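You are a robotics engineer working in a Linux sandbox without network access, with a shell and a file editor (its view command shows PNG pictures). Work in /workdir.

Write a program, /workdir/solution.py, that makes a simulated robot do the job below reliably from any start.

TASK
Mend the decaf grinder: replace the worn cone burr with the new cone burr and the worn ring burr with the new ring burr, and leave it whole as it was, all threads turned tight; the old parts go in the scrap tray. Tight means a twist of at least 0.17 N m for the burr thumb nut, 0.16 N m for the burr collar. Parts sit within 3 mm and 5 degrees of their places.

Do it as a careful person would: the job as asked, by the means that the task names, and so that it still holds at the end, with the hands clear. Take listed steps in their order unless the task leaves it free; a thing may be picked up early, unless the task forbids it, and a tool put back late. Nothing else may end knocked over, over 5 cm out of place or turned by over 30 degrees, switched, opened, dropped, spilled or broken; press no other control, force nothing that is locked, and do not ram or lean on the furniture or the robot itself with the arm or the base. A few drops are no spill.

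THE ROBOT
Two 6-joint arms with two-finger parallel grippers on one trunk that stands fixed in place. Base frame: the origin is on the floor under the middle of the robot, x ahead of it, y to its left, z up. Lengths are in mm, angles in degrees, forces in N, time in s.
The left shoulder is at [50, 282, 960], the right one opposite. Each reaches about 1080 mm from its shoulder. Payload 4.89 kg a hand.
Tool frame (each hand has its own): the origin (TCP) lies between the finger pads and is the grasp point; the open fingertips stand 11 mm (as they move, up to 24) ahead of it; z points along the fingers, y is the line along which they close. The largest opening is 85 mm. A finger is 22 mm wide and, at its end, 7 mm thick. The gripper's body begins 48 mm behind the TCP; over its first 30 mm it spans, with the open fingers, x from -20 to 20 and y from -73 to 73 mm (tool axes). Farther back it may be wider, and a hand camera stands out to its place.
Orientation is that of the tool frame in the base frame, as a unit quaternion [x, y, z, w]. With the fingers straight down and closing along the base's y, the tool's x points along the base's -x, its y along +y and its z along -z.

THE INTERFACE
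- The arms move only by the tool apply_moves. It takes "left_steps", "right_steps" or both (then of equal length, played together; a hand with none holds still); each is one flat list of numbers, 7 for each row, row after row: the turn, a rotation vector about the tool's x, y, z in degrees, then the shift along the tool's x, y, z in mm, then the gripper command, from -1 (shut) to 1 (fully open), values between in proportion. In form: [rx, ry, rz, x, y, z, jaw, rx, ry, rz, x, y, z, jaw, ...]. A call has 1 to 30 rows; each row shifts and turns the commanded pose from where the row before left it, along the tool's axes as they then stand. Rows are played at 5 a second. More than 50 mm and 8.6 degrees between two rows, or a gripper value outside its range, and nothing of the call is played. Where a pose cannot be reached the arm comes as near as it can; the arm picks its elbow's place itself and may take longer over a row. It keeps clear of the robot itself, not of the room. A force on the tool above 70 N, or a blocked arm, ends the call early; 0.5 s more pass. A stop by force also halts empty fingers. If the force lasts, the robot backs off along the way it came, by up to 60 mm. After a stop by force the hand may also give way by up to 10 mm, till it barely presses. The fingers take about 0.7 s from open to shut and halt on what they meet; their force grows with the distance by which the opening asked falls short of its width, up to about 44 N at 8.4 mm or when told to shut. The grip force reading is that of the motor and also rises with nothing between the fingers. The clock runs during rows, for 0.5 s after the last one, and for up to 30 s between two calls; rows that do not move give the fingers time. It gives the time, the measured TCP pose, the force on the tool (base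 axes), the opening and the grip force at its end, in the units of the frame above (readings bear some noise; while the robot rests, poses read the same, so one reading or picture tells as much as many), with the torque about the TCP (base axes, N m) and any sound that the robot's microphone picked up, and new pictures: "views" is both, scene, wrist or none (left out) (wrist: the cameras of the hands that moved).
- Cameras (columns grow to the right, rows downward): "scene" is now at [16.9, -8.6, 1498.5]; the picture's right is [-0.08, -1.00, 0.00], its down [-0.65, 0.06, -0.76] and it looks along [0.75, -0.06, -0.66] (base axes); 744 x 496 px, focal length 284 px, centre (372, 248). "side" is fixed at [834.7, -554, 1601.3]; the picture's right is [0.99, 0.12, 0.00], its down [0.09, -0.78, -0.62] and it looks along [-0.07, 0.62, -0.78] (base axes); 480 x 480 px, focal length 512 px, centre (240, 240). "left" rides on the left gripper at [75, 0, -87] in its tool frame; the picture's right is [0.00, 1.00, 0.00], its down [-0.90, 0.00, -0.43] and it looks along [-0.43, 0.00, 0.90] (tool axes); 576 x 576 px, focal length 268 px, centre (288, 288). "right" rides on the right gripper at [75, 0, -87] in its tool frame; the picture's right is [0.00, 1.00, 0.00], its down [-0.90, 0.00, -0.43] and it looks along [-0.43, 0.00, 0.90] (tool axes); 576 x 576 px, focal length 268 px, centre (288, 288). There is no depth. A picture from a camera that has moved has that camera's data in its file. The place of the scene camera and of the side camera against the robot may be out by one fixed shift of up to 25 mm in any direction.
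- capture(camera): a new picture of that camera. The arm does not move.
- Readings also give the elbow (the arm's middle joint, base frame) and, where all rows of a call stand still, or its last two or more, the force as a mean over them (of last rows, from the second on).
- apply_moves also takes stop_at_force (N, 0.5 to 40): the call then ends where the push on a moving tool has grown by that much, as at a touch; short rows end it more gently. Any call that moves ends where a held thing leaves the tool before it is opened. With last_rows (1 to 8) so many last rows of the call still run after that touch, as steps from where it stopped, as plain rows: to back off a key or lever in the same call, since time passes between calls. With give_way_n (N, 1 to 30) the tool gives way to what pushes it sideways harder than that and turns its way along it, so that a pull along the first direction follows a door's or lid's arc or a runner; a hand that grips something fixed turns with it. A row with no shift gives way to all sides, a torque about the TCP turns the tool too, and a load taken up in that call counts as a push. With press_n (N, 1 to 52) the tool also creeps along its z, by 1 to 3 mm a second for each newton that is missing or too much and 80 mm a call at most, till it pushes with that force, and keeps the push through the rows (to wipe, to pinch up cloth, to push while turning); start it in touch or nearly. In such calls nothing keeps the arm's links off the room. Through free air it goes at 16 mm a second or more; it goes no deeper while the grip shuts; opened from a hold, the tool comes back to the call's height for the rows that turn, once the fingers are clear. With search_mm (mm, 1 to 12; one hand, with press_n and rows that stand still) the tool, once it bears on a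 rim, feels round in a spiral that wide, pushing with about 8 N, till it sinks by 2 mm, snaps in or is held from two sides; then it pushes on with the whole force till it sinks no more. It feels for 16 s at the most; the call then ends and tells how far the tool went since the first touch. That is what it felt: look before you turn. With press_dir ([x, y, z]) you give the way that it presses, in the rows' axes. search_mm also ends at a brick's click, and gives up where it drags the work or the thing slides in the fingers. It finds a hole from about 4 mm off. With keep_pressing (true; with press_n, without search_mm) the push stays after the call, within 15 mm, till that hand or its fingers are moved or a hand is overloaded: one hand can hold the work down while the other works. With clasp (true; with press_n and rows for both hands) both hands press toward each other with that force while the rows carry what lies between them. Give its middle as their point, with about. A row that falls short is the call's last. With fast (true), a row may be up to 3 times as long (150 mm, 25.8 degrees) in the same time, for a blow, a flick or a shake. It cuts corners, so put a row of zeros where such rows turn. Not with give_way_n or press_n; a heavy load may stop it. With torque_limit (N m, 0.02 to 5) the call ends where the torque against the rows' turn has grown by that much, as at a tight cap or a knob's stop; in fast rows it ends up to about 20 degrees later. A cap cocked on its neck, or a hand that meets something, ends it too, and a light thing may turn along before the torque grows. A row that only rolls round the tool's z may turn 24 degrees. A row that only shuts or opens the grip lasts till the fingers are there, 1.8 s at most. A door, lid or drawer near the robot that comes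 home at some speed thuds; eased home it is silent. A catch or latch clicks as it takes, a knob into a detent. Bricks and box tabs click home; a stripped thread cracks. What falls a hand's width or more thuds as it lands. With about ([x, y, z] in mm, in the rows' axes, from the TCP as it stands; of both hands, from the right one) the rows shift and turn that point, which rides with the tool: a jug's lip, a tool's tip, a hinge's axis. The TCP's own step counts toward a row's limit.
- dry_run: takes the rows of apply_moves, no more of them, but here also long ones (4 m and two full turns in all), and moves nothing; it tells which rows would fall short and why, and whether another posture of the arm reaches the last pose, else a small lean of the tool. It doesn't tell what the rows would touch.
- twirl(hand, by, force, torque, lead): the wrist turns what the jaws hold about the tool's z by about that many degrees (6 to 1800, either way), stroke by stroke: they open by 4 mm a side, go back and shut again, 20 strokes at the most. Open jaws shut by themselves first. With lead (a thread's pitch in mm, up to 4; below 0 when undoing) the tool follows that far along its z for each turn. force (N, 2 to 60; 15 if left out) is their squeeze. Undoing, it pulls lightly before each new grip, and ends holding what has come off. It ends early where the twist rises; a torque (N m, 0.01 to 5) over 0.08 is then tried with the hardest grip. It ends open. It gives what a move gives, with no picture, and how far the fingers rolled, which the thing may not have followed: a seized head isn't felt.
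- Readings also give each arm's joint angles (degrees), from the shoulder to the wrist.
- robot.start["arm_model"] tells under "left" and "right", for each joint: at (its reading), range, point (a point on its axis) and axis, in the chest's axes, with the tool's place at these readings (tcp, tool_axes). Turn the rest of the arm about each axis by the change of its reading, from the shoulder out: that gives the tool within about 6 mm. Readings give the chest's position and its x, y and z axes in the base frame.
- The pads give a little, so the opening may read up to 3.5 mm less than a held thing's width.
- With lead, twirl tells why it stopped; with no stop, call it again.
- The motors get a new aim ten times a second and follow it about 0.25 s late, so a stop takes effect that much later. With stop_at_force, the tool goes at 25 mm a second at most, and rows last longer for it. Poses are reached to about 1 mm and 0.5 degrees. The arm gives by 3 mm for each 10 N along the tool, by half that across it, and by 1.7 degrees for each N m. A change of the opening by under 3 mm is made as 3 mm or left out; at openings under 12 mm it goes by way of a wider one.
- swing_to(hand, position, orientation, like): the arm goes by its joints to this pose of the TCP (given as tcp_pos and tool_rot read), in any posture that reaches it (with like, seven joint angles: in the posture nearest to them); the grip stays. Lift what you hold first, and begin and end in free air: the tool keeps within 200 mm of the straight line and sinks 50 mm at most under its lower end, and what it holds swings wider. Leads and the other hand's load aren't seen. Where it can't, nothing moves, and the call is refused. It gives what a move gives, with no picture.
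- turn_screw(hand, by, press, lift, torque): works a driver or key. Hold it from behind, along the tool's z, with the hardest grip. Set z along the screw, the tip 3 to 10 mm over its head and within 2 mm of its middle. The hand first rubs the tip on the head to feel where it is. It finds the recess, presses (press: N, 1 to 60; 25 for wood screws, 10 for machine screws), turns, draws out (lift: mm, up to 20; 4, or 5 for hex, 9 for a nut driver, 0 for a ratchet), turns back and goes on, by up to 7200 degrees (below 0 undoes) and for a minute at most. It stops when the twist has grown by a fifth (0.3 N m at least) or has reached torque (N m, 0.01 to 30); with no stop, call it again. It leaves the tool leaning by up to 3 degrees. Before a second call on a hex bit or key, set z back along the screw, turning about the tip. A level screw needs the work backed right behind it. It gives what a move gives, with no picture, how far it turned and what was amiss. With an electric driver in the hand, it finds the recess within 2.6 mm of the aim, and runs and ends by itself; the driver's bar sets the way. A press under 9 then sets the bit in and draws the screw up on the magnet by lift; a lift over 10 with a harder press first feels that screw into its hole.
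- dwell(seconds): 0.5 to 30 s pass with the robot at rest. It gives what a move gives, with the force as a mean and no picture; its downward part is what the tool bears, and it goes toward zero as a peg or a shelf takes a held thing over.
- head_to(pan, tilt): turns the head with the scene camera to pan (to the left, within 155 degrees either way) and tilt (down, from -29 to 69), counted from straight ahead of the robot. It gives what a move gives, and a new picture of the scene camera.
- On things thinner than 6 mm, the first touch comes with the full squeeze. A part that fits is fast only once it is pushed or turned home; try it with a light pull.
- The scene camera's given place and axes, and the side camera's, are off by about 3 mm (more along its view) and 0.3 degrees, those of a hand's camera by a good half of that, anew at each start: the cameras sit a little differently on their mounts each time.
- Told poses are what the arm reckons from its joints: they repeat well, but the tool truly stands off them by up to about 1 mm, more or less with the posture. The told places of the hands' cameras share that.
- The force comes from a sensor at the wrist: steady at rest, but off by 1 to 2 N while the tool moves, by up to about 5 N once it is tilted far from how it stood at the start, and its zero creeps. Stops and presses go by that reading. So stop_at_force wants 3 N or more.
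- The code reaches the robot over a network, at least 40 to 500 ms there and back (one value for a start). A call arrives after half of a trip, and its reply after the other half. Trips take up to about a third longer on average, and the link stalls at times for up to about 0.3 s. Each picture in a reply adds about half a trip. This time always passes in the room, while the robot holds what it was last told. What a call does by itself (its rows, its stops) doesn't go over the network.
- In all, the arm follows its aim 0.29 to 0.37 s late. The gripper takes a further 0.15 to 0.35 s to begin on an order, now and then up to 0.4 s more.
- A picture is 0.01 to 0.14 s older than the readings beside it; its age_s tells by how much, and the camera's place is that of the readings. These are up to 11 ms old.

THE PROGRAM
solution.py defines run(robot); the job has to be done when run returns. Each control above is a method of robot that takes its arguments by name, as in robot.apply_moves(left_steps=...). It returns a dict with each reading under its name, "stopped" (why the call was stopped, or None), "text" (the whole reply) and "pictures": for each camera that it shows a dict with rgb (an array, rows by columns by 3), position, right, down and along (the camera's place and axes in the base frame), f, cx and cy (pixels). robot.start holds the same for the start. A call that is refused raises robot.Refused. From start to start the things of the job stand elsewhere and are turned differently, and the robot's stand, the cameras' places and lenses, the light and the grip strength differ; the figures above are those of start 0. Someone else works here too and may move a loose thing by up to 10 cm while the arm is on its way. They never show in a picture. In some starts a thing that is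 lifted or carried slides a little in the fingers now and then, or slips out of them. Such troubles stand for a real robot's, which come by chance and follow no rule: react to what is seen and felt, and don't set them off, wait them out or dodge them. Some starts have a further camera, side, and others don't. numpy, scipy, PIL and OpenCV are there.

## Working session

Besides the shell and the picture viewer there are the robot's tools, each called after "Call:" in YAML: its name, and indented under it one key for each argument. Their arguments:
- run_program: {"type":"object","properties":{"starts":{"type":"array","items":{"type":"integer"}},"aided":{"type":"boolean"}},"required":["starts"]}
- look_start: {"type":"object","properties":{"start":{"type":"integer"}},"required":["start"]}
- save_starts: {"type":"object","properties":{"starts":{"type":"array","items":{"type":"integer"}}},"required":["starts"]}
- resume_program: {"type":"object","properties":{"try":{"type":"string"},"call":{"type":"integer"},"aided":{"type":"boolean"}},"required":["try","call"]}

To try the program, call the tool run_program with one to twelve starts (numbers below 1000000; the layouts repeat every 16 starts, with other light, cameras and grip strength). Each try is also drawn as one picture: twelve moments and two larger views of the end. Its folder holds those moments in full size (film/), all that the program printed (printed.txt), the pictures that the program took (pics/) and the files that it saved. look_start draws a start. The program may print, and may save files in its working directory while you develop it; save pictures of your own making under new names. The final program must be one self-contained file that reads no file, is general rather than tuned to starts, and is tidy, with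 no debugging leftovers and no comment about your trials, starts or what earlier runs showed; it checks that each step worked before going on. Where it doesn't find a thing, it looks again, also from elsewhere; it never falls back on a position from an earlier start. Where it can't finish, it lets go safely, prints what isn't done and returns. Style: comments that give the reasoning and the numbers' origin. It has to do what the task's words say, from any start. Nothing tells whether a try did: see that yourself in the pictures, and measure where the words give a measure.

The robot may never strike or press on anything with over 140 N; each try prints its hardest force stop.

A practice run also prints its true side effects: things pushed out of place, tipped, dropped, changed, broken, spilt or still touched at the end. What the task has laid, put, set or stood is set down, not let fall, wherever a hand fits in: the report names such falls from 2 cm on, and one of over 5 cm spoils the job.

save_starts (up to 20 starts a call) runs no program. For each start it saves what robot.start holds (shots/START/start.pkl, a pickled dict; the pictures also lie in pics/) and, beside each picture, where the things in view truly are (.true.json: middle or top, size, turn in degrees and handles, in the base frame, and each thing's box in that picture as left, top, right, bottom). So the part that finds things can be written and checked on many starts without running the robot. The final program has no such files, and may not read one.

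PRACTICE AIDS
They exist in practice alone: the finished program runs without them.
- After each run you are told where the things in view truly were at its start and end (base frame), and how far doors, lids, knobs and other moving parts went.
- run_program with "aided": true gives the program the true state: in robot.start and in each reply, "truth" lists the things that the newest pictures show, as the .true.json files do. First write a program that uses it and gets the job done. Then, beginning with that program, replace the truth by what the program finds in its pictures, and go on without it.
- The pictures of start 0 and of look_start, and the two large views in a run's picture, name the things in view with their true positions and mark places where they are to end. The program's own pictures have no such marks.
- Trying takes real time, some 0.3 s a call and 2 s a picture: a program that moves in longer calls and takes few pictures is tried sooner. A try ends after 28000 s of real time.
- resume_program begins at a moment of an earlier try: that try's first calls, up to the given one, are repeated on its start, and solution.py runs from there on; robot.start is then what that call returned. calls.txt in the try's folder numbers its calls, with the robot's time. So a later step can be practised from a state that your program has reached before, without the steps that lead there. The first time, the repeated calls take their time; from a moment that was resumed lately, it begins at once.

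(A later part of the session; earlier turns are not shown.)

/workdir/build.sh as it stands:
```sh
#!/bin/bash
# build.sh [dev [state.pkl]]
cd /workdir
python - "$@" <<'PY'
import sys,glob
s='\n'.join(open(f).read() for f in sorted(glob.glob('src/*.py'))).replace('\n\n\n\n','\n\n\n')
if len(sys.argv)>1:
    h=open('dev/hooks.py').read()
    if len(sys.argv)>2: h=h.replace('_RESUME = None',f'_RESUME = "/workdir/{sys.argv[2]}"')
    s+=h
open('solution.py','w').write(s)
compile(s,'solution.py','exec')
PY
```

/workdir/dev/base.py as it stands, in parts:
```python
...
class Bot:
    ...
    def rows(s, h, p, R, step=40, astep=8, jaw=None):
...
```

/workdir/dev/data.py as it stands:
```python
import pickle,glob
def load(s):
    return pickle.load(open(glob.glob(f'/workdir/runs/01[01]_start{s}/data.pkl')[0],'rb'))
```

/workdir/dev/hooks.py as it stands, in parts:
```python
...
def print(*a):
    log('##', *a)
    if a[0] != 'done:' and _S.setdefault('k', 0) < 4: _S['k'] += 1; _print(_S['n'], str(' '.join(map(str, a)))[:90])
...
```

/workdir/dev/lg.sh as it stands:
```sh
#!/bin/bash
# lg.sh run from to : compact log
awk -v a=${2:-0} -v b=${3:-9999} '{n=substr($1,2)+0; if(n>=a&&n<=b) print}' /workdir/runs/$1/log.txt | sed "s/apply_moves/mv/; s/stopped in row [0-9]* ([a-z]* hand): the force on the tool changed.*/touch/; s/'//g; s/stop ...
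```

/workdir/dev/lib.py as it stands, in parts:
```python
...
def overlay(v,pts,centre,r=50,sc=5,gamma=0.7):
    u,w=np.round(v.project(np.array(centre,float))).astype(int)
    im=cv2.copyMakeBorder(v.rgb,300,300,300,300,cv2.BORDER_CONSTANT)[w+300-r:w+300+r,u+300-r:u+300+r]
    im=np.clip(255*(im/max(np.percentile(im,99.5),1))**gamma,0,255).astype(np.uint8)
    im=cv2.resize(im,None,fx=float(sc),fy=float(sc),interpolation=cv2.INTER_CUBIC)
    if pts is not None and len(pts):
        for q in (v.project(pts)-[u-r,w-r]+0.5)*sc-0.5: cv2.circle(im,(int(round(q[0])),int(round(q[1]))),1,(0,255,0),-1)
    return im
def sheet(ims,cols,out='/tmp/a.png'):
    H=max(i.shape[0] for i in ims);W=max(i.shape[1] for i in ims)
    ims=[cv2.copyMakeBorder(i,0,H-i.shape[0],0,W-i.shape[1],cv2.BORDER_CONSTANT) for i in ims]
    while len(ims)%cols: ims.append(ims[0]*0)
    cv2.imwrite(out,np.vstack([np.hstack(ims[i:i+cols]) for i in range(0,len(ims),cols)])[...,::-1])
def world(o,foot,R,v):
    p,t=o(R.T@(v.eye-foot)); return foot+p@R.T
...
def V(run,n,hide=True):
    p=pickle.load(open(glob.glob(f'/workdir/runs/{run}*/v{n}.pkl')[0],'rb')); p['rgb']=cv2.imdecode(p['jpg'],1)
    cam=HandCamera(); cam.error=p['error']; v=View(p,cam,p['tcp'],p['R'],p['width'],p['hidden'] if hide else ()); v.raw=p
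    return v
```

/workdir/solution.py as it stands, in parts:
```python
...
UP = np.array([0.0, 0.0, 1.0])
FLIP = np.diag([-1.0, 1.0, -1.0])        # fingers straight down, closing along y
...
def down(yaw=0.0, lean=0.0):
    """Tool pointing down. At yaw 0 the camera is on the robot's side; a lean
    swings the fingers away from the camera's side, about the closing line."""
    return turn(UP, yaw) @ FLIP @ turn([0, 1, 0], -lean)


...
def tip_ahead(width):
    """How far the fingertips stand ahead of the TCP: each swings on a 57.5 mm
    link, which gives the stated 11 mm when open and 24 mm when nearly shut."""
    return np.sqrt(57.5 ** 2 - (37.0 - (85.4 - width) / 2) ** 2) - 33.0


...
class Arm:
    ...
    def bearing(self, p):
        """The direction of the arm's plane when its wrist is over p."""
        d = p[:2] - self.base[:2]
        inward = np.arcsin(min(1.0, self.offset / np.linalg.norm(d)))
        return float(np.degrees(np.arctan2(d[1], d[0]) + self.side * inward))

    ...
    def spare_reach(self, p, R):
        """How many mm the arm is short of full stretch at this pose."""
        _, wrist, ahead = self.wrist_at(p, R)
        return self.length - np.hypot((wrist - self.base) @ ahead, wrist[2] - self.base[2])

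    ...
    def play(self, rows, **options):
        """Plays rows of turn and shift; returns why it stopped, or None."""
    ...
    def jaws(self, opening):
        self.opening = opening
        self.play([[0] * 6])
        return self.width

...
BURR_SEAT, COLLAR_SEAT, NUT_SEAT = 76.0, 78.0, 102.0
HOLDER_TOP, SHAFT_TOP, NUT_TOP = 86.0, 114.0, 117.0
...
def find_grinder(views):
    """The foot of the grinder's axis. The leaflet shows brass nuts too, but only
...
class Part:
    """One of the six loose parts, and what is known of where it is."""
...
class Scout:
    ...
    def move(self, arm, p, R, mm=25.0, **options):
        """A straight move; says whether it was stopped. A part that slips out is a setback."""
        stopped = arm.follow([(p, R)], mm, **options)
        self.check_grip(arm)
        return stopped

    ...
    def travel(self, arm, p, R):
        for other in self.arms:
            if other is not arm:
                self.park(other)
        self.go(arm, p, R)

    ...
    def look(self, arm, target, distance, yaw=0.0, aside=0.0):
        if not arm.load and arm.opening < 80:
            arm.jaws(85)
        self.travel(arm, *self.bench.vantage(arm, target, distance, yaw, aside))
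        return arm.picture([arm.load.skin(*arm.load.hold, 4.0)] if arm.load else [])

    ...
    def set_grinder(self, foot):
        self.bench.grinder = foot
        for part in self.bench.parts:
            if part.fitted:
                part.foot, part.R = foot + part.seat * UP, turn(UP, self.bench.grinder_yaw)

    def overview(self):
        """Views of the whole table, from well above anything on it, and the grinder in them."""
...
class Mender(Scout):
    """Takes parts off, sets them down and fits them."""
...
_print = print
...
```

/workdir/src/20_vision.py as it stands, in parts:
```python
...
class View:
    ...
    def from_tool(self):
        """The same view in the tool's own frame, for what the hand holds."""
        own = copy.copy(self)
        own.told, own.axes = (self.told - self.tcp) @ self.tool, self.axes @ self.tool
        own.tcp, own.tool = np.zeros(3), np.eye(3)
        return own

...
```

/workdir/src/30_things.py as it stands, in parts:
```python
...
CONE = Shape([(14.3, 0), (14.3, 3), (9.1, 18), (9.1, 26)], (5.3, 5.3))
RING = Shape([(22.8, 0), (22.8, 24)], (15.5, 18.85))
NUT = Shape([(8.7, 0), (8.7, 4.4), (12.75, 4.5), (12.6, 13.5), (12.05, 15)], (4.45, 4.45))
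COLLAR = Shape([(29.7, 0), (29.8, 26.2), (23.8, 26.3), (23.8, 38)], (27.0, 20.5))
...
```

```bash
cd /workdir; grep -h "^turn\|^grip\|^-\?0\.\|motor" runs/009_start0/printed.txt | tail -14 | awk '{s=$0; sub(/t [0-9.]* right \[[^]]*\]/,"",s); print s}' | cut -c1-150; echo; dev/lg.sh 014_start9 128 215 | grep -v "best_shift inspect\|done:"; echo; for s in 0 1 2 7 9 10 13; do echo "== $s"; W=170 dev/lg.sh 014_start$s | grep "crept [1-9]\|##.*again\|torque_limit.*stopped\|search_mm\|calibrate\|False\|END\|relay"; done
```

```text
grip  [ 2.5 -0.3  0.1] F [0.9, 0.3, 1.0] T [-0.11, 0.08, 0.01] w 59.1 g 44.3 stop None
turn  [-79.9  -0.1  -0.2] F [0.8, -0.3, 3.8] T [0.02, 0.13, 0.05] w 59.1 g 43.8 stop None
turn  [-159.6   -0.2   -0.3] F [-2.0, -0.1, 4.0] T [-0.03, 0.18, 0.06] w 59.1 g 43.7 stop None
grip  [60.   0.1  0.2] F [1.0, -0.2, 1.4] T [0.01, 0.12, 0.0] w 60.1 g 43.2 stop None
turn  [59.6  0.1  0.2] F [1.1, -0.6, 1.5] T [0.03, 0.12, 0.31] w 60.1 g 43.4 stop None
      true grinder motor unit [838.0, -68.0, 829.0] -52.0 0 [772.0, 886.0]
-0.21 -0.3 -0.3 -0.29 -0.28 -0.26 -0.27 -0.23 -0.23 -0.21 -0.2 -0.2 -0.17 -0.18       true grinder motor unit [838.0, -68.0, 829.0] -52.0 0 [772.0, 88

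[131 t394] pick worn ring burr w 45.5 [ 1.4 -0. 35.6] pivot -4.9
[135 t399] best_turn tray [1.5 0. 0. ] 178.7 0.96
[138 t403] check_hold worn ring burr crept 0.8 [ 0.6 0. 35.5] pivot -5.0 mid [ 885.9 -271.9 819.2] true [884.0, -271.0, 819.0] y-175.0 t0
[139 t408] mv {saf4} [884.3, -270.0, 811.4] F [0.2, -0.1, 1.1] T 0.01 w 45.5 | touch
[139 t408] lower worn ring burr True at [ 885.8 -271.1 776. ] off [ 0.5 -0.2 -0.1]
[141 t411] ===== deliver nut board
[145 t417] best_shift check_grinder [-0.5 0. 0. ] 0.98
[145 t417] plan nut -> relay by right [ 0. 0. 33.1] pivot 0.0
[154 t502] twirl {by: -1800, lead: -1.25, force: 25} [896.4, -99.5, 911.1] F [-0.5, -0.1, 0.4] T 0.0 w 37.2 | | rolled: -870.0 | strokes: 6
[156 t504] gauge nut 4.00 q 0.80 true [896.0, -100.0, 884.0] y53.0 t0
[163 t576] twirl {by: -1800, lead: -1.25, force: 25} [896.5, -100.0, 907.5] F [-0.7, 0.8, -0.4] T 0.01 w 36.0 | | rolled: -720.0 | strokes: 5
[165 t578] gauge nut 6.39 q 0.81 true [896.0, -100.0, 887.0] y53.0 t0
[168 t643] twirl {by: -1800, lead: -1.25, force: 25} [896.6, -99.9, 915.3] F [0.3, 1.1, -0.4] T 0.01 w 24.0 | it has come off its thread and is still held | rolled: -720.0 | strokes: 5
[170 t646] pick nut w 24.0 [ 1.5 -0. 27. ] pivot 0.7
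[171 t649] mv {} [882.4, -28.9, 920.0] F [0.1, 0.1, 0.1] T 0.0 w 14.8 | stopped in row 8 (right hand): the held thing left the tool; the comma | 
[171 t649] ## trying again: the nut slipped out of the fingers
[179 t665] inspect nut near [885.1 -29.4 779.5] False 
[199 t705] inspect nut near [918.4 225.8 772. ] False 
[210 t727] inspect nut near [877.6 292.5 760. ] False 

== 0
[30 t57] calibrate [844.8 -63.2 873.2] 0.80 [-0.9 -0.1 -3.1]
[42 t79] calibrate [843.8 -62.2 873.2] 0.81 [-0.2 0.9 1.8]
[92 t290] check_hold collar crept 2.4 [ 0.7 -0.2 31.1] pivot 0.3 mid [ 908.3 -161.2 803.4] true [909.0, -161.0, 805.0] y-98.0 t0
[115 t324] check_hold worn ring burr crept 3.0 [-2.1 0.3 36.2] pivot 2.3 mid [ 805.4 -234.1 816.5] true [804.0, -234.0, 819.0] y-37.0 t0
[158 t591] check_hold nut crept 1.0 [-0.6 0.2 27. ] pivot -0.0 mid [ 910. -258. 793.6] true [910.0, -258.0, 794.0] y-73.0 t0
[241 t729] check_hold nut crept 2.1 [-2.3 0.5 28.5] pivot 1.0 mid [845.3 -61.7 896.6] true [845.0, -62.0, 899.0] y-53.0 t1
[340 t1027] mv {press_n: 8, search_mm: 4} [843.6, -63.1, 884.7] F [0.6, 0.6, 1.8] T -0.01 w 60.1 | stopped in row 3 (right hand): it sank and bears again, or is held fro 
[382 t1156] END real 1709 cpu 67
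== 1
[29 t62] calibrate [ 813.4 -115.6 873.9] 0.75 [-0.4 0.5 0.6]
[42 t88] calibrate [ 814.7 -116.2 873.9] 0.82 [ 0.2 -0.6 -1.7]
[89 t300] is_bare [767.1 101.8 771.9] False
[148 t594] is_bare [671.9 -78.6 771.9] False
[155 t605] check_hold nut crept 1.7 [ 0.7 0.1 26.2] pivot -0.8 mid [ 850.6 -262. 794.6] true [850.0, -262.0, 793.0] y-105.0 t0
[179 t655] check_hold worn cone burr crept 1.8 [ 0.2 -0.4 44.4] pivot 1.8 mid [ 732.5 -226.5 818.6] true [732.0, -228.0, 820.0] y-11.0 t1
[247 t764] check_hold nut crept 1.5 [-1.6 -0.2 27.7] pivot 1.7 mid [ 815.8 -115.8 896.9] true [814.0, -116.0, 897.0] y-85.0 t1
[254 t779] mv {press_n: 8, search_mm: 4} [814.8, -115.8, 908.4] F [-0.6, -0.1, 0.8] T 0.01 w 24.0 | stopped in row 3 (right hand): it sank and bears again, or is held fro
[320 t1025] check_hold new ring burr crept 2.8 [-2.4 -0.3 35.2] pivot 1.7 mid [ 816.2 -114.8 900.8] true [814.0, -117.0, 903.0] y94.0 t0
[329 t1040] mv {torque_limit: 0.15, press_n: 5} [813.7, -116.2, 885.9] F [0.4, 0.3, -1.1] T 0.0 w 45.6 | stopped in row 4 (right hand): the torque grew by the amount aske
[330 t1042] mv {torque_limit: 0.15, press_n: 5} [813.7, -116.0, 881.8] F [-0.1, 0.4, 0.7] T 0.0 w 45.6 | stopped in row 8 (right hand): the torque grew by the amount aske
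[394 t1215] END real 1781 cpu 61
== 2
[30 t57] calibrate [797.8 16. 873.3] 0.78 [-0.8 -1.1 2.7]
[43 t78] calibrate [799. 15.9 873.3] 0.72 [ 0.1 -0.1 -1.8]
[85 t270] check_hold collar crept 2.0 [-0.6 -0.5 30. ] pivot -0.1 mid [763.8 151.2 804.3] true [764.0, 152.0, 805.0] y-127.0 t1
[191 t620] check_hold new cone burr crept 3.8 [-0.7 -0.4 46.8] pivot -1.2 mid [799.7 15.1 899.6] true [799.0, 16.0, 900.0] y-126.0 t0
[200 t639] mv {press_n: 8, search_mm: 4} [797.8, 17.2, 894.1] F [-1.4, 0.1, 0.6] T 0.01 w 18.8 | stopped in row 3 (left hand): it sank and bears again, or is held from | 
[226 t673] check_hold nut crept 2.6 [-1.1 -0.4 28.8] pivot 1.0 mid [799.7 14.3 895.8] true [798.0, 15.0, 898.0] y-101.0 t1
[370 t1091] END real 1649 cpu 55
== 7
[30 t64] calibrate [838.6 -65.3 873.7] 0.80 [-0.5 0.5 -1.5]
[44 t92] calibrate [837. -66.4 873.7] 0.77 [-1.1 0.7 -2.1]
[97 t324] check_hold collar crept 2.6 [ 0.5 0. 31. ] pivot -0.4 mid [748.9 165.9 803.3] true [750.0, 166.0, 804.0] y-44.0 t0
[154 t619] check_hold nut crept 3.9 [-0.9 -0.7 30.9] pivot 1.1 mid [ 906.1 -171. 790.3] true [905.0, -171.0, 792.0] y-70.0 t0
[176 t669] check_hold worn cone burr crept 2.2 [-1.6 0.6 43.4] pivot -0.1 mid [ 791.1 -221.9 817.8] true [792.0, -223.0, 820.0] y7.0 t1
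[179 t674] check_hold worn cone burr crept 1.9 [-3.1 0.4 44.6] pivot 0.6 mid [ 791.5 -221.9 818.7] true [792.0, -224.0, 821.0] y7.0 t1
[228 t766] inspect nut near [ 905.2 -171.2 777.4] False 
[262 t827] check_hold nut crept 1.9 [-1.5 -0.4 28.5] pivot 0.9 mid [838.4 -66.2 896. ] true [838.0, -66.0, 898.0] y-140.0 t0
[270 t844] mv {press_n: 8, search_mm: 4} [837.3, -65.8, 908.1] F [0.1, -1.1, 2.4] T 0.03 w 24.4 | stopped in row 3 (right hand): it sank and bears again, or is held fro |
[344 t1125] mv {torque_limit: 0.15, press_n: 5} [830.9, -61.4, 892.9] F [2.2, -0.8, 0.7] T -0.02 w 45.6 | stopped in row 4 (right hand): the torque grew by the amount ask
[345 t1127] mv {torque_limit: 0.15, press_n: 5} [831.0, -61.9, 886.6] F [2.1, -0.3, -1.2] T -0.02 w 45.6 | stopped in row 7 (right hand): the torque grew by the amount as
[401 t1301] END real 1849 cpu 69
== 9
[29 t58] calibrate [896.6 -98.2 874. ] 0.81 [-0.5 1.7 -0.5]
[41 t82] calibrate [ 897.9 -100. 874. ] 0.79 [ 0.3 -0.5 -0.9]
[89 t300] check_hold collar crept 2.8 [ 2.5 0.1 26.6] pivot 0.5 mid [860.3 21.7 809.1] true [862.0, 23.0, 805.0] y-50.0 t0
[93 t310] check_hold collar crept 5.7 [ 1.7 0.1 32.2] pivot -2.5 mid [860.1 21.1 799.6] true [860.0, 21.0, 802.0] y145.0 t0
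[97 t319] check_hold collar crept 1.8 [ 0.1 -0.2 33.3] pivot -2.2 mid [861.8 23.9 805. ] true [861.0, 23.0, 808.0] y-50.0 t2
[101 t324] check_hold collar crept 2.5 [-1.3 -0.7 31.3] pivot 1.0 mid [861.6 23. 808.1] true [860.0, 22.0, 809.0] y-50.0 t2
[105 t333] check_hold collar crept 3.2 [-2.3 -0.5 34.3] pivot 0.7 mid [860.7 21.6 802.8] true [862.0, 23.0, 807.0] y130.0 t1
[109 t343] check_hold collar crept 3.2 [-1.3 -0.9 31.3] pivot 1.2 mid [860.9 21.7 809.6] true [859.0, 21.0, 811.0] y-50.0 t1
[145 t417] plan nut -> relay by right [ 0. 0. 33.1] pivot 0.0
[171 t649] ## trying again: the nut slipped out of the fingers
[179 t665] inspect nut near [885.1 -29.4 779.5] False 
[199 t705] inspect nut near [918.4 225.8 772. ] False 
[210 t727] inspect nut near [877.6 292.5 760. ] False 
[220 t745] inspect nut near [ 926.8 -214.4 776. ] False 
[226 t757] inspect nut near [ 845. -313. 776.] False 
[250 t802] inspect nut near [944.9 253.3 760. ] False 
[262 t825] inspect nut near [813.4 283.6 760. ] False 
[274 t846] inspect nut near [1006.4 -347.8 772. ] False 
[287 t872] inspect nut near [927.6 291.6 760. ] False 
[309 t910] inspect nut near [766.8 248.4 760. ] False 
[321 t930] inspect nut near [743. 256.8 760. ] False 
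[330 t948] inspect nut near [ 846.8 -213. 776. ] False 
[336 t960] inspect nut near [ 925. -314.4 776. ] False 
[337 t964] END real 1325 cpu 73
== 10
[30 t63] calibrate [834.9 -88.1 873.1] 0.81 [-0.8 -3.3 -2.7]
[43 t88] calibrate [834.3 -88.8 873.1] 0.77 [ 1.6 1.3 -1.8]
[63 t148] inspect new ring burr near [712.6 216.6 759.1] False 
[71 t168] inspect new ring burr near [ 791.7 -294.8 775.1] False 
[83 t192] inspect new ring burr near [712.2 312.6 759.1] False 
[95 t212] inspect new ring burr near [711.6 276.6 759.1] False 
[170 t466] check_hold worn ring burr crept 1.4 [-0.7 -0.7 34.4] pivot 0.8 mid [ 833.5 -252.5 817.8] true [833.0, -253.0, 819.0] y-97.0 t0
[247 t805] plan new cone burr -> relay by left [ 0. 0. 42.4] pivot 0.0
[378 t1167] plan new ring burr -> relay by left [ 3.8 0. 30. ] pivot -25.0
[509 t1485] END real 1981 cpu 106
== 13
[31 t60] calibrate [838.4 55.5 873.3] 0.79 [-0.7 0.1 1.1]
[44 t82] calibrate [837.5 55.3 873.3] 0.79 [-0.7 0.7 0.9]
[146 t580] check_hold nut crept 1.1 [ 0.9 0.4 26.7] pivot -0.6 mid [771.1 187. 793.6] true [772.0, 187.0, 792.0] y-78.0 t0
[154 t593] plan worn cone burr -> relay by left [ 0. 0. 42.4] pivot 0.0
[251 t770] check_hold nut crept 1.6 [-1.9 0.3 27.2] pivot 2.3 mid [838.2 55.5 898. ] true [837.0, 56.0, 899.0] y-84.0 t0
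[260 t787] mv {press_n: 8, search_mm: 4} [837.8, 54.9, 907.5] F [0.7, 0.2, 1.0] T 0.04 w 24.3 | stopped in row 3 (left hand): it sank and bears again, or is held from | t
[375 t1191] END real 1763 cpu 79
```

```bash
cd /workdir/dev; cat > t15.py <<'EOF'
from lib import *
import re,sys
NM={'collar':'burr collar','nut':'burr thumb nut'}; SH={'collar':COLLAR,'nut':NUT}
for d in sorted(glob.glob(f'../runs/{sys.argv[1]}_*'),key=lambda d:int(d.split('start')[1])):
    ns=sorted(int(f.split('/v')[-1][:-4]) for f in glob.glob(d+'/v*.pkl')); last=None; o=''; h=''; cur=None
    for n in ns:
        p=pickle.load(open(f'{d}/v{n}.pkl','rb')); T={t['name']:t for t in p['truth'] or []}
        g=T.get('grinder motor unit')
        if g and g['yaw']!=last: o+=f" {n}:{g['yaw']:.0f}"; last=g['yaw']
        if p['load'] and NM.get(p['load'],p['load']) in T:
            t=T[NM.get(p['load'],p['load'])]; sh=SH.get(p['load']) or (RING if 'ring' in p['load'] else CONE)
            m=(np.array(t['centre'])-p['tcp'])@p['R']
            if cur!=p['load']: cur=p['load']; e=p['hold'][0]+p['hold'][1][:,2]*sh.height/2; h+=f"\n    {cur[:9]:9s} {e[0]:.0f},{e[2]:.0f} ->"
            h+=f" {m[0]:.0f},{m[2]:.0f}"
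        elif not p['load']: cur=None
    print(d[8:],'yaw',o,h if sys.argv[2:] and d.split('start')[1] in sys.argv[2:] else '')
EOF
python t15.py 014 2 7 9
```

```text
014_start0 yaw  6:-52 374:-55 
014_start1 yaw  6:-85 
014_start2 yaw  6:-97 363:-99 
    collar    1,10 -> 0,10 -0,10 0,10
    worn ring 1,24 -> 1,23 1,23
    nut       0,20 -> -0,18 0,19
    worn cone 1,29 -> -0,29 0,29
    new cone  0,30 -> -1,29 -0,33 -0,34
    nut       0,19 -> 1,18 1,19 1,18
    new ring  -0,22 -> -0,22 1,22
    collar    0,11 -> 1,10 1,10
014_start3 yaw  6:-54 422:-60 
014_start7 yaw  6:-69 396:-70 
    collar    -1,10 -> -1,12 -1,11 -1,11
    worn ring -0,22 -> -0,22 -1,22
    nut       -0,20 -> -0,21 0,22 -0,21
    worn cone -0,29 -> -1,29 -1,28 -1,29 -1,29
    new cone  1,30 -> -1,30 -1,30
    nut       -1,19 -> -1,19 -1,19 -1,19
    new ring  1,26 -> 1,26 1,26
    collar    1,10 -> -0,10 -1,10
014_start9 yaw  6:-99 
    collar    1,10 -> 1,11 1,12 1,11 0,11 1,11 -0,11 1,11 0,12
    worn ring 0,24 -> 1,24 2,24
014_start10 yaw  6:-82 500:-84 
014_start13 yaw  6:-96 372:-97 
```

```bash
cd /workdir; grep -h "held thing" runs/014_start9/log.txt | cut -c80-300; W=150 dev/lg.sh 014_start10 50 125 | grep -v "done:"; W=150 dev/lg.sh 014_start10 360 420 | grep -v "best_shift insp"
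```

```text
4.8 | stopped in row 8 (right hand): the held thing left the tool; the comma | 
[56 t115] measure_yaw -82.2 board [870.1 -40.2 771.1] -1.0 tray [ 831.4 -246.2 771.1] 179.0 worker right
[63 t148] best_shift inspect [0. 0. 0.] 0.12
[63 t148] best_shift inspect [0. 0. 0.] 0.12
[63 t148] best_shift inspect [0. 0. 0.] 0.14
[63 t148] inspect new ring burr near [712.6 216.6 759.1] False 
[71 t168] best_shift inspect [0. 0. 0.] 0.31
[71 t168] best_shift inspect [0. 0. 0.] 0.31
[71 t168] best_shift inspect [0. 0. 0.] 0.35
[71 t168] inspect new ring burr near [ 791.7 -294.8 775.1] False 
[83 t192] best_shift inspect [0. 0. 0.] 0.05
[83 t192] inspect new ring burr near [712.2 312.6 759.1] False 
[95 t212] best_shift inspect [0. 0. 0.] 0.13
[95 t212] inspect new ring burr near [711.6 276.6 759.1] False 
[118 t257] best_shift inspect [0. 0. 0.] 0.77
[118 t257] find_tabs 7.0 x1.9
[118 t257] inspect new ring burr near [848.1 19.5 771.1] True [847.7 19.4 783.1] tilt 0 true [847.0, 20.0, 784.0] y-173.0 t0
[361 t1143] twirl {by: 1800, force: 25, lead: 1.25, torque: 0.25} [834.2, -88.5, 900.0] F [-0.1, 0.8, -0.4] T 0.01 w 36.5 | TIGHT | rolled: 129.0 | st
[363 t1145] gauge nut 0.50 q 0.79 true [834.0, -89.0, 881.0] y-108.0 t0
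[367 t1151] ## done: screw the nut tight
[367 t1151] ===== deliver new ring burr seat
[378 t1167] find_tabs 7.0 x1.9
[378 t1167] inspect new ring burr near [847.7 19.4 783.1] True [847.6 19.3 783.2] tilt 0 true [847.0, 20.0, 784.0] y-173.0 t0
[378 t1167] plan new ring burr -> relay by left [ 3.8 0. 30. ] pivot -25.0
[385 t1205] best_shift pick [0.6 0.6 0. ] 0.81
[390 t1214] pick new ring burr w 45.6 [ 5. -0. 30.4] pivot -25.2
[393 t1217] is_bare [831.4 32.5 771.1] True
[396 t1222] check_hold new ring burr crept 0.6 [ 4.6 0.4 30.4] pivot -25.4 mid [831.8 32.3 798. ] true [831.0, 32.0, 799.0] y173.0 t1
[397 t1226] mv {saf4} [825.7, 38.9, 800.8] F [-2.1, 0.7, 0.4] T 0.07 w 45.6 | touch
[397 t1226] lower new ring burr True at [831.4 32.5 771.1] off [0.8 0.3 0.2]
[411 t1250] find_tabs 172.0 x1.9
[411 t1250] inspect new ring burr near [832.1 32.8 783.3] True [831.5 32.2 783.4] tilt 0 true [831.0, 33.0, 784.0] y173.0 t0
[411 t1250] plan new ring burr -> seat by right [ 0. 0. 33.9] pivot 0.0
[416 t1260] best_shift pick [-0.3 0. 0. ] 0.73
[419 t1266] pick new ring burr w 46.1 [-0.1 -0. 33.9] pivot -0.1
```

```bash
cd /workdir/dev; cat > t16.py <<'EOF'
from lib import *
ims=[]
for run,n,sh in (('014_start3',354,RING),('014_start0',241,NUT),('014_start9',89,COLLAR),('014_start2',191,CONE),('014_start1',320,RING),('014_start7',262,NUT),('014_start7',176,CONE),('014_start0',115,RING)):
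    w=V(run,n); v=w.from_tool(); f,R=w.raw['hold']
    r={RING:70,NUT:40,CONE:42,COLLAR:88}[sh]
    c=f+R[:,2]*sh.height/2
    ims.append(overlay(v,world(sh.outline,f,R,v),c,r,440/(2*r)))
sheet(ims,4)
EOF
python t16.py
```

```text
(no output)
```

View /tmp/a.png

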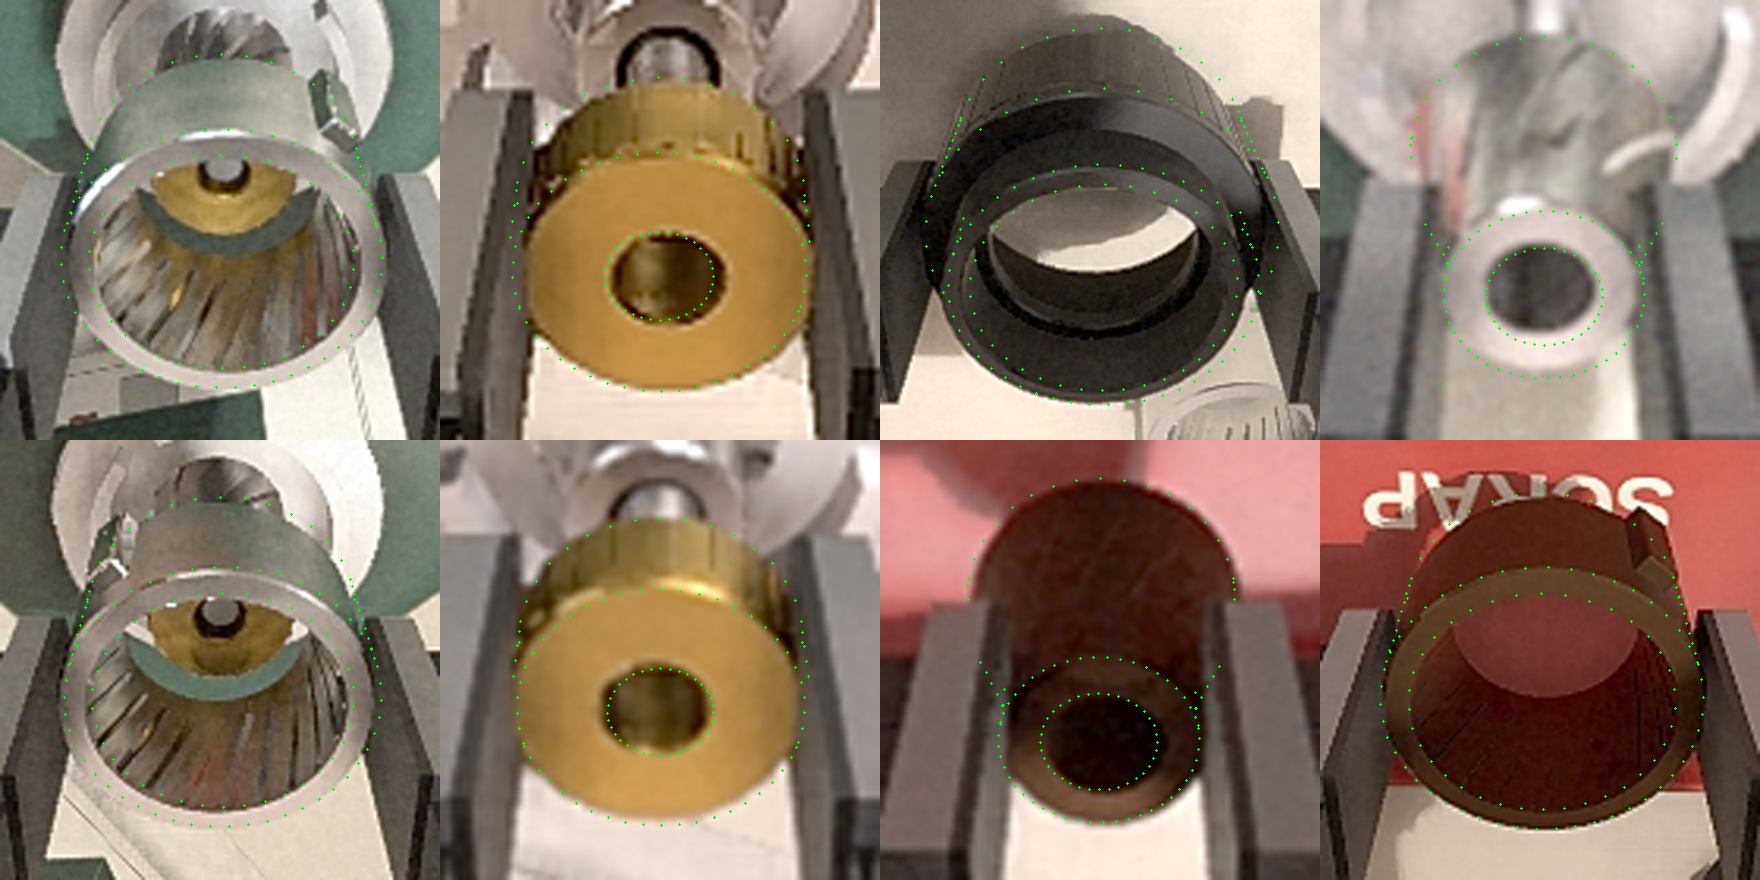

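```bash
cd /workdir
./build.sh dev; cat >> solution.py <<'EOF'
def run(robot):
    c=Part("collar", COLLAR, COLLAR_SEAT, 60.0, (10,), pitch=2.0, lead_in=6.0); c.fitted=True
    m=Mender(robot,[c]); m.overview(); b=m.bench
    a=m.worker=max(m.arms,key=lambda arm: arm.spare_reach(b.grinder+160*UP,FLIP))
    foot,_=find_grinder([m.look(a,b.grinder+NUT_TOP*UP,90,y,25) for y in (-60,60)]); foot[2]=772; m.set_grinder(foot)
    p=c.foot+(12+tip_ahead(60))*UP; R=down(a.bearing(p)+20)
    m.travel(a,p+45*UP,R); m.move(a,p,R,4,stop_at_force=8); z=a.twist; a.jaws(50); T=[]
    for i in range(16):
        a.play([[0,0,1.5,0,0,0],[0]*6]); T.append(int(round(100*(a.twist-z))))
    _print(*T)
    a.jaws(80); m.move(a,p+45*UP,a.rot)
EOF
```

```text
(no output)
```

Call:
run_program:
  starts: [3,4,5,6,8,11]

```text
start 3: the program ran to its end; ended at 60 s after 35 calls; force stops 0; side effects: none; picture: runs/015_start3/film.png
truly, at the start (base frame, mm): grinder motor unit middle [856.0, -184.0, 829.0], turned -54.0 degrees; new cone burr middle [822.0, 73.0, 785.0], turned -71.0 degrees; new ring burr middle [882.0, 125.0, 784.0], turned 107.0 degrees; burr thumb nut middle [864.0, -179.0, 881.0], turned -54.0 degrees; burr collar middle [864.0, -179.0, 869.0], turned -54.0 degrees; worn ring burr middle [864.0, -179.0, 860.0], turned -54.0 degrees; burr scrap top [804.0, -348.0, 776.0], turned -90.0 degrees
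truly, at the end (base frame, mm): grinder motor unit middle [855.0, -183.0, 829.0], turned -58.0 degrees; new cone burr middle [822.0, 73.0, 785.0], turned -71.0 degrees; new ring burr middle [882.0, 125.0, 784.0], turned 107.0 degrees; burr thumb nut middle [862.0, -178.0, 881.0], turned -58.0 degrees; burr collar middle [862.0, -178.0, 869.0], turned -58.0 degrees; worn cone burr middle [862.0, -178.0, 861.0], turned -58.0 degrees; worn ring burr middle [862.0, -178.0, 860.0], turned -57.0 degrees; burr scrap top [804.0, -347.0, 776.0], turned -90.0 degrees; grinder service board middle [841.0, -143.0, 766.0], turned -90.0 degrees; burr change leaflet middle [1080.0, -120.0, 903.0], turned -90.0 degrees; scrap tray middle [804.0, -347.0, 784.0], turned -90.0 degrees
32 55 90 117 136 112 121 114 118 100 84 85 79 75 59 58

start 4: the program ran to its end; ended at 69 s after 36 calls; force stops 0; side effects: none; picture: runs/015_start4/film.png
truly, at the start (base frame, mm): grinder motor unit middle [796.0, -40.0, 829.0], turned -72.0 degrees; new cone burr middle [738.0, 86.0, 785.0], turned -70.0 degrees; new ring burr middle [790.0, 207.0, 784.0], turned 50.0 degrees; burr thumb nut middle [804.0, -37.0, 881.0], turned -72.0 degrees; burr collar middle [804.0, -37.0, 869.0], turned -72.0 degrees; worn cone burr middle [804.0, -37.0, 861.0], turned -72.0 degrees; worn ring burr middle [804.0, -37.0, 860.0], turned -72.0 degrees; burr scrap top [798.0, -204.0, 776.0], turned -90.0 degrees; scrap tray middle [798.0, -204.0, 784.0], turned -90.0 degrees
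truly, at the end (base frame, mm): grinder motor unit middle [795.0, -40.0, 829.0], turned -75.0 degrees; new cone burr middle [738.0, 86.0, 785.0], turned -70.0 degrees; new ring burr middle [790.0, 207.0, 784.0], turned 50.0 degrees; burr thumb nut middle [804.0, -38.0, 881.0], turned -75.0 degrees; burr collar middle [804.0, -38.0, 869.0], turned -75.0 degrees; worn cone burr middle [804.0, -38.0, 861.0], turned -75.0 degrees; worn ring burr middle [804.0, -38.0, 860.0], turned -75.0 degrees; burr scrap top [798.0, -204.0, 776.0], turned -90.0 degrees; grinder service board middle [835.0, 1.0, 766.0], turned -90.0 degrees; scrap tray middle [798.0, -204.0, 784.0], turned -90.0 degrees; burr change leaflet middle [1058.0, 15.0, 903.0], turned -90.0 degrees
60 54 50 31 29 91 113 137 143 123 122 121 101 99 94 84

start 5: the program ran to its end; ended at 58 s after 35 calls; force stops 0; side effects: none; picture: runs/015_start5/film.png
truly, at the start (base frame, mm): grinder motor unit middle [765.0, 76.0, 829.0], turned -83.0 degrees; new cone burr middle [740.0, -28.0, 785.0], turned -114.0 degrees; new ring burr middle [881.0, 264.0, 784.0], turned 113.0 degrees; burr thumb nut middle [773.0, 78.0, 881.0], turned -83.0 degrees; burr collar middle [773.0, 78.0, 869.0], turned -83.0 degrees; worn ring burr middle [773.0, 78.0, 860.0], turned -83.0 degrees; burr scrap top [745.0, -159.0, 776.0], turned -90.0 degrees; scrap tray middle [745.0, -159.0, 784.0], turned -90.0 degrees
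truly, at the end (base frame, mm): grinder motor unit middle [764.0, 78.0, 829.0], turned -87.0 degrees; new cone burr middle [740.0, -28.0, 785.0], turned -114.0 degrees; new ring burr middle [881.0, 265.0, 784.0], turned 113.0 degrees; burr thumb nut middle [773.0, 78.0, 881.0], turned -87.0 degrees; burr collar middle [773.0, 78.0, 869.0], turned -87.0 degrees; worn cone burr middle [773.0, 78.0, 861.0], turned -87.0 degrees; worn ring burr middle [773.0, 78.0, 860.0], turned -87.0 degrees; burr scrap top [745.0, -159.0, 776.0], turned -90.0 degrees; grinder service board middle [779.0, 47.0, 766.0], turned -90.0 degrees; burr change leaflet middle [1007.0, -19.0, 903.0], turned -87.0 degrees; scrap tray middle [745.0, -159.0, 784.0], turned -90.0 degrees
63 58 49 28 30 80 106 123 118 126 125 130 131 110 102 93

start 6: the program ran to its end; ended at 70 s after 36 calls; force stops 0; side effects: none; picture: runs/015_start6/film.png
truly, at the start (base frame, mm): grinder motor unit middle [804.0, -30.0, 829.0], turned -73.0 degrees; new cone burr middle [678.0, -106.0, 785.0], turned 97.0 degrees; new ring burr middle [870.0, 99.0, 784.0], turned -51.0 degrees; burr thumb nut middle [812.0, -27.0, 881.0], turned -73.0 degrees; burr collar middle [812.0, -27.0, 869.0], turned -73.0 degrees; worn cone burr middle [812.0, -27.0, 861.0], turned -73.0 degrees; worn ring burr middle [812.0, -27.0, 860.0], turned -73.0 degrees; burr scrap top [737.0, -261.0, 776.0], turned -90.0 degrees; scrap tray middle [737.0, -261.0, 784.0], turned -90.0 degrees; grinder service board middle [773.0, -56.0, 766.0], turned -90.0 degrees
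truly, at the end (base frame, mm): grinder motor unit middle [804.0, -30.0, 829.0], turned -75.0 degrees; new cone burr middle [679.0, -106.0, 785.0], turned 97.0 degrees; new ring burr middle [870.0, 98.0, 784.0], turned -51.0 degrees; burr thumb nut middle [813.0, -27.0, 881.0], turned -75.0 degrees; burr collar middle [813.0, -27.0, 869.0], turned -75.0 degrees; worn cone burr middle [813.0, -27.0, 861.0], turned -75.0 degrees; worn ring burr middle [813.0, -27.0, 860.0], turned -75.0 degrees; burr scrap top [737.0, -261.0, 776.0], turned -90.0 degrees; grinder service board middle [773.0, -56.0, 766.0], turned -90.0 degrees; burr change leaflet middle [1018.0, -16.0, 903.0], turned -90.0 degrees; scrap tray middle [737.0, -261.0, 784.0], turned -90.0 degrees
61 55 53 49 35 27 84 104 127 118 114 118 97 92 88 81

start 8: the program ran to its end; ended at 62 s after 35 calls; force stops 0; side effects: none; picture: runs/015_start8/film.png
truly, at the start (base frame, mm): grinder motor unit middle [814.0, -46.0, 829.0], turned -91.0 degrees; new cone burr middle [778.0, 87.0, 785.0], turned 160.0 degrees; new ring burr middle [870.0, 231.0, 784.0], turned -161.0 degrees; burr thumb nut middle [823.0, -46.0, 881.0], turned -91.0 degrees; burr collar middle [823.0, -46.0, 869.0], turned -91.0 degrees; worn ring burr middle [823.0, -46.0, 860.0], turned -91.0 degrees; burr scrap top [793.0, -231.0, 776.0], turned -89.0 degrees; scrap tray middle [793.0, -231.0, 784.0], turned -89.0 degrees
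truly, at the end (base frame, mm): grinder motor unit middle [813.0, -45.0, 829.0], turned -95.0 degrees; new cone burr middle [778.0, 87.0, 785.0], turned 160.0 degrees; new ring burr middle [870.0, 231.0, 784.0], turned -161.0 degrees; burr thumb nut middle [822.0, -46.0, 881.0], turned -95.0 degrees; burr collar middle [822.0, -46.0, 869.0], turned -95.0 degrees; worn cone burr middle [822.0, -46.0, 861.0], turned -95.0 degrees; worn ring burr middle [822.0, -46.0, 860.0], turned -95.0 degrees; burr scrap top [793.0, -231.0, 776.0], turned -89.0 degrees; grinder service board middle [825.0, -25.0, 766.0], turned -89.0 degrees; scrap tray middle [793.0, -231.0, 784.0], turned -89.0 degrees; burr change leaflet middle [1060.0, -1.0, 903.0], turned -89.0 degrees
45 49 86 109 123 127 150 143 118 118 98 97 91 88 80 75

start 11: the program ran to its end; ended at 70 s after 35 calls; force stops 0; side effects: none; picture: runs/015_start11/film.png
truly, at the start (base frame, mm): grinder motor unit middle [783.0, -46.0, 829.0], turned -70.0 degrees; new cone burr middle [922.0, 212.0, 785.0], turned 93.0 degrees; new ring burr middle [930.0, 141.0, 784.0], turned -125.0 degrees; burr thumb nut middle [791.0, -43.0, 881.0], turned -70.0 degrees; burr collar middle [791.0, -43.0, 869.0], turned -70.0 degrees; worn cone burr middle [791.0, -43.0, 861.0], turned -70.0 degrees; worn ring burr middle [791.0, -43.0, 860.0], turned -70.0 degrees; burr scrap top [787.0, -203.0, 776.0], turned -91.0 degrees; scrap tray middle [787.0, -203.0, 784.0], turned -91.0 degrees; grinder service board middle [825.0, 2.0, 766.0], turned -91.0 degrees
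truly, at the end (base frame, mm): grinder motor unit middle [782.0, -46.0, 829.0], turned -70.0 degrees; new cone burr middle [922.0, 212.0, 785.0], turned 93.0 degrees; new ring burr middle [930.0, 141.0, 784.0], turned -125.0 degrees; burr thumb nut middle [791.0, -43.0, 881.0], turned -70.0 degrees; burr collar middle [791.0, -43.0, 869.0], turned -70.0 degrees; worn cone burr middle [791.0, -43.0, 861.0], turned -70.0 degrees; worn ring burr middle [791.0, -43.0, 860.0], turned -70.0 degrees; burr scrap top [787.0, -202.0, 776.0], turned -91.0 degrees; grinder service board middle [825.0, 2.0, 766.0], turned -91.0 degrees; scrap tray middle [787.0, -202.0, 784.0], turned -91.0 degrees; burr change leaflet middle [1065.0, 11.0, 903.0], turned -89.0 degrees
38 29 26 63 92 115 140 127 123 101 96 84 78 72 65 52
```

```bash
cd /workdir && cat build.sh && wc -l src/*.py
```

```text
#!/bin/bash
# build.sh [dev [state.pkl]]
cd /workdir
python - "$@" <<'PY'
import sys,glob
s='\n'.join(open(f).read() for f in sorted(glob.glob('src/*.py'))).replace('\n\n\n\n','\n\n\n')
if len(sys.argv)>1:
    h=open('dev/hooks.py').read()
    if len(sys.argv)>2: h=h.replace('_RESUME = None',f'_RESUME = "/workdir/{sys.argv[2]}"')
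    s+=h
open('solution.py','w').write(s)
compile(s,'solution.py','exec')
PY
   16 src/00_head.py
  181 src/10_arm.py
  283 src/20_vision.py
  210 src/30_things.py
  260 src/40_bench.py
  283 src/50_look.py
  240 src/60_work.py
   40 src/90_run.py
 1513 total
```

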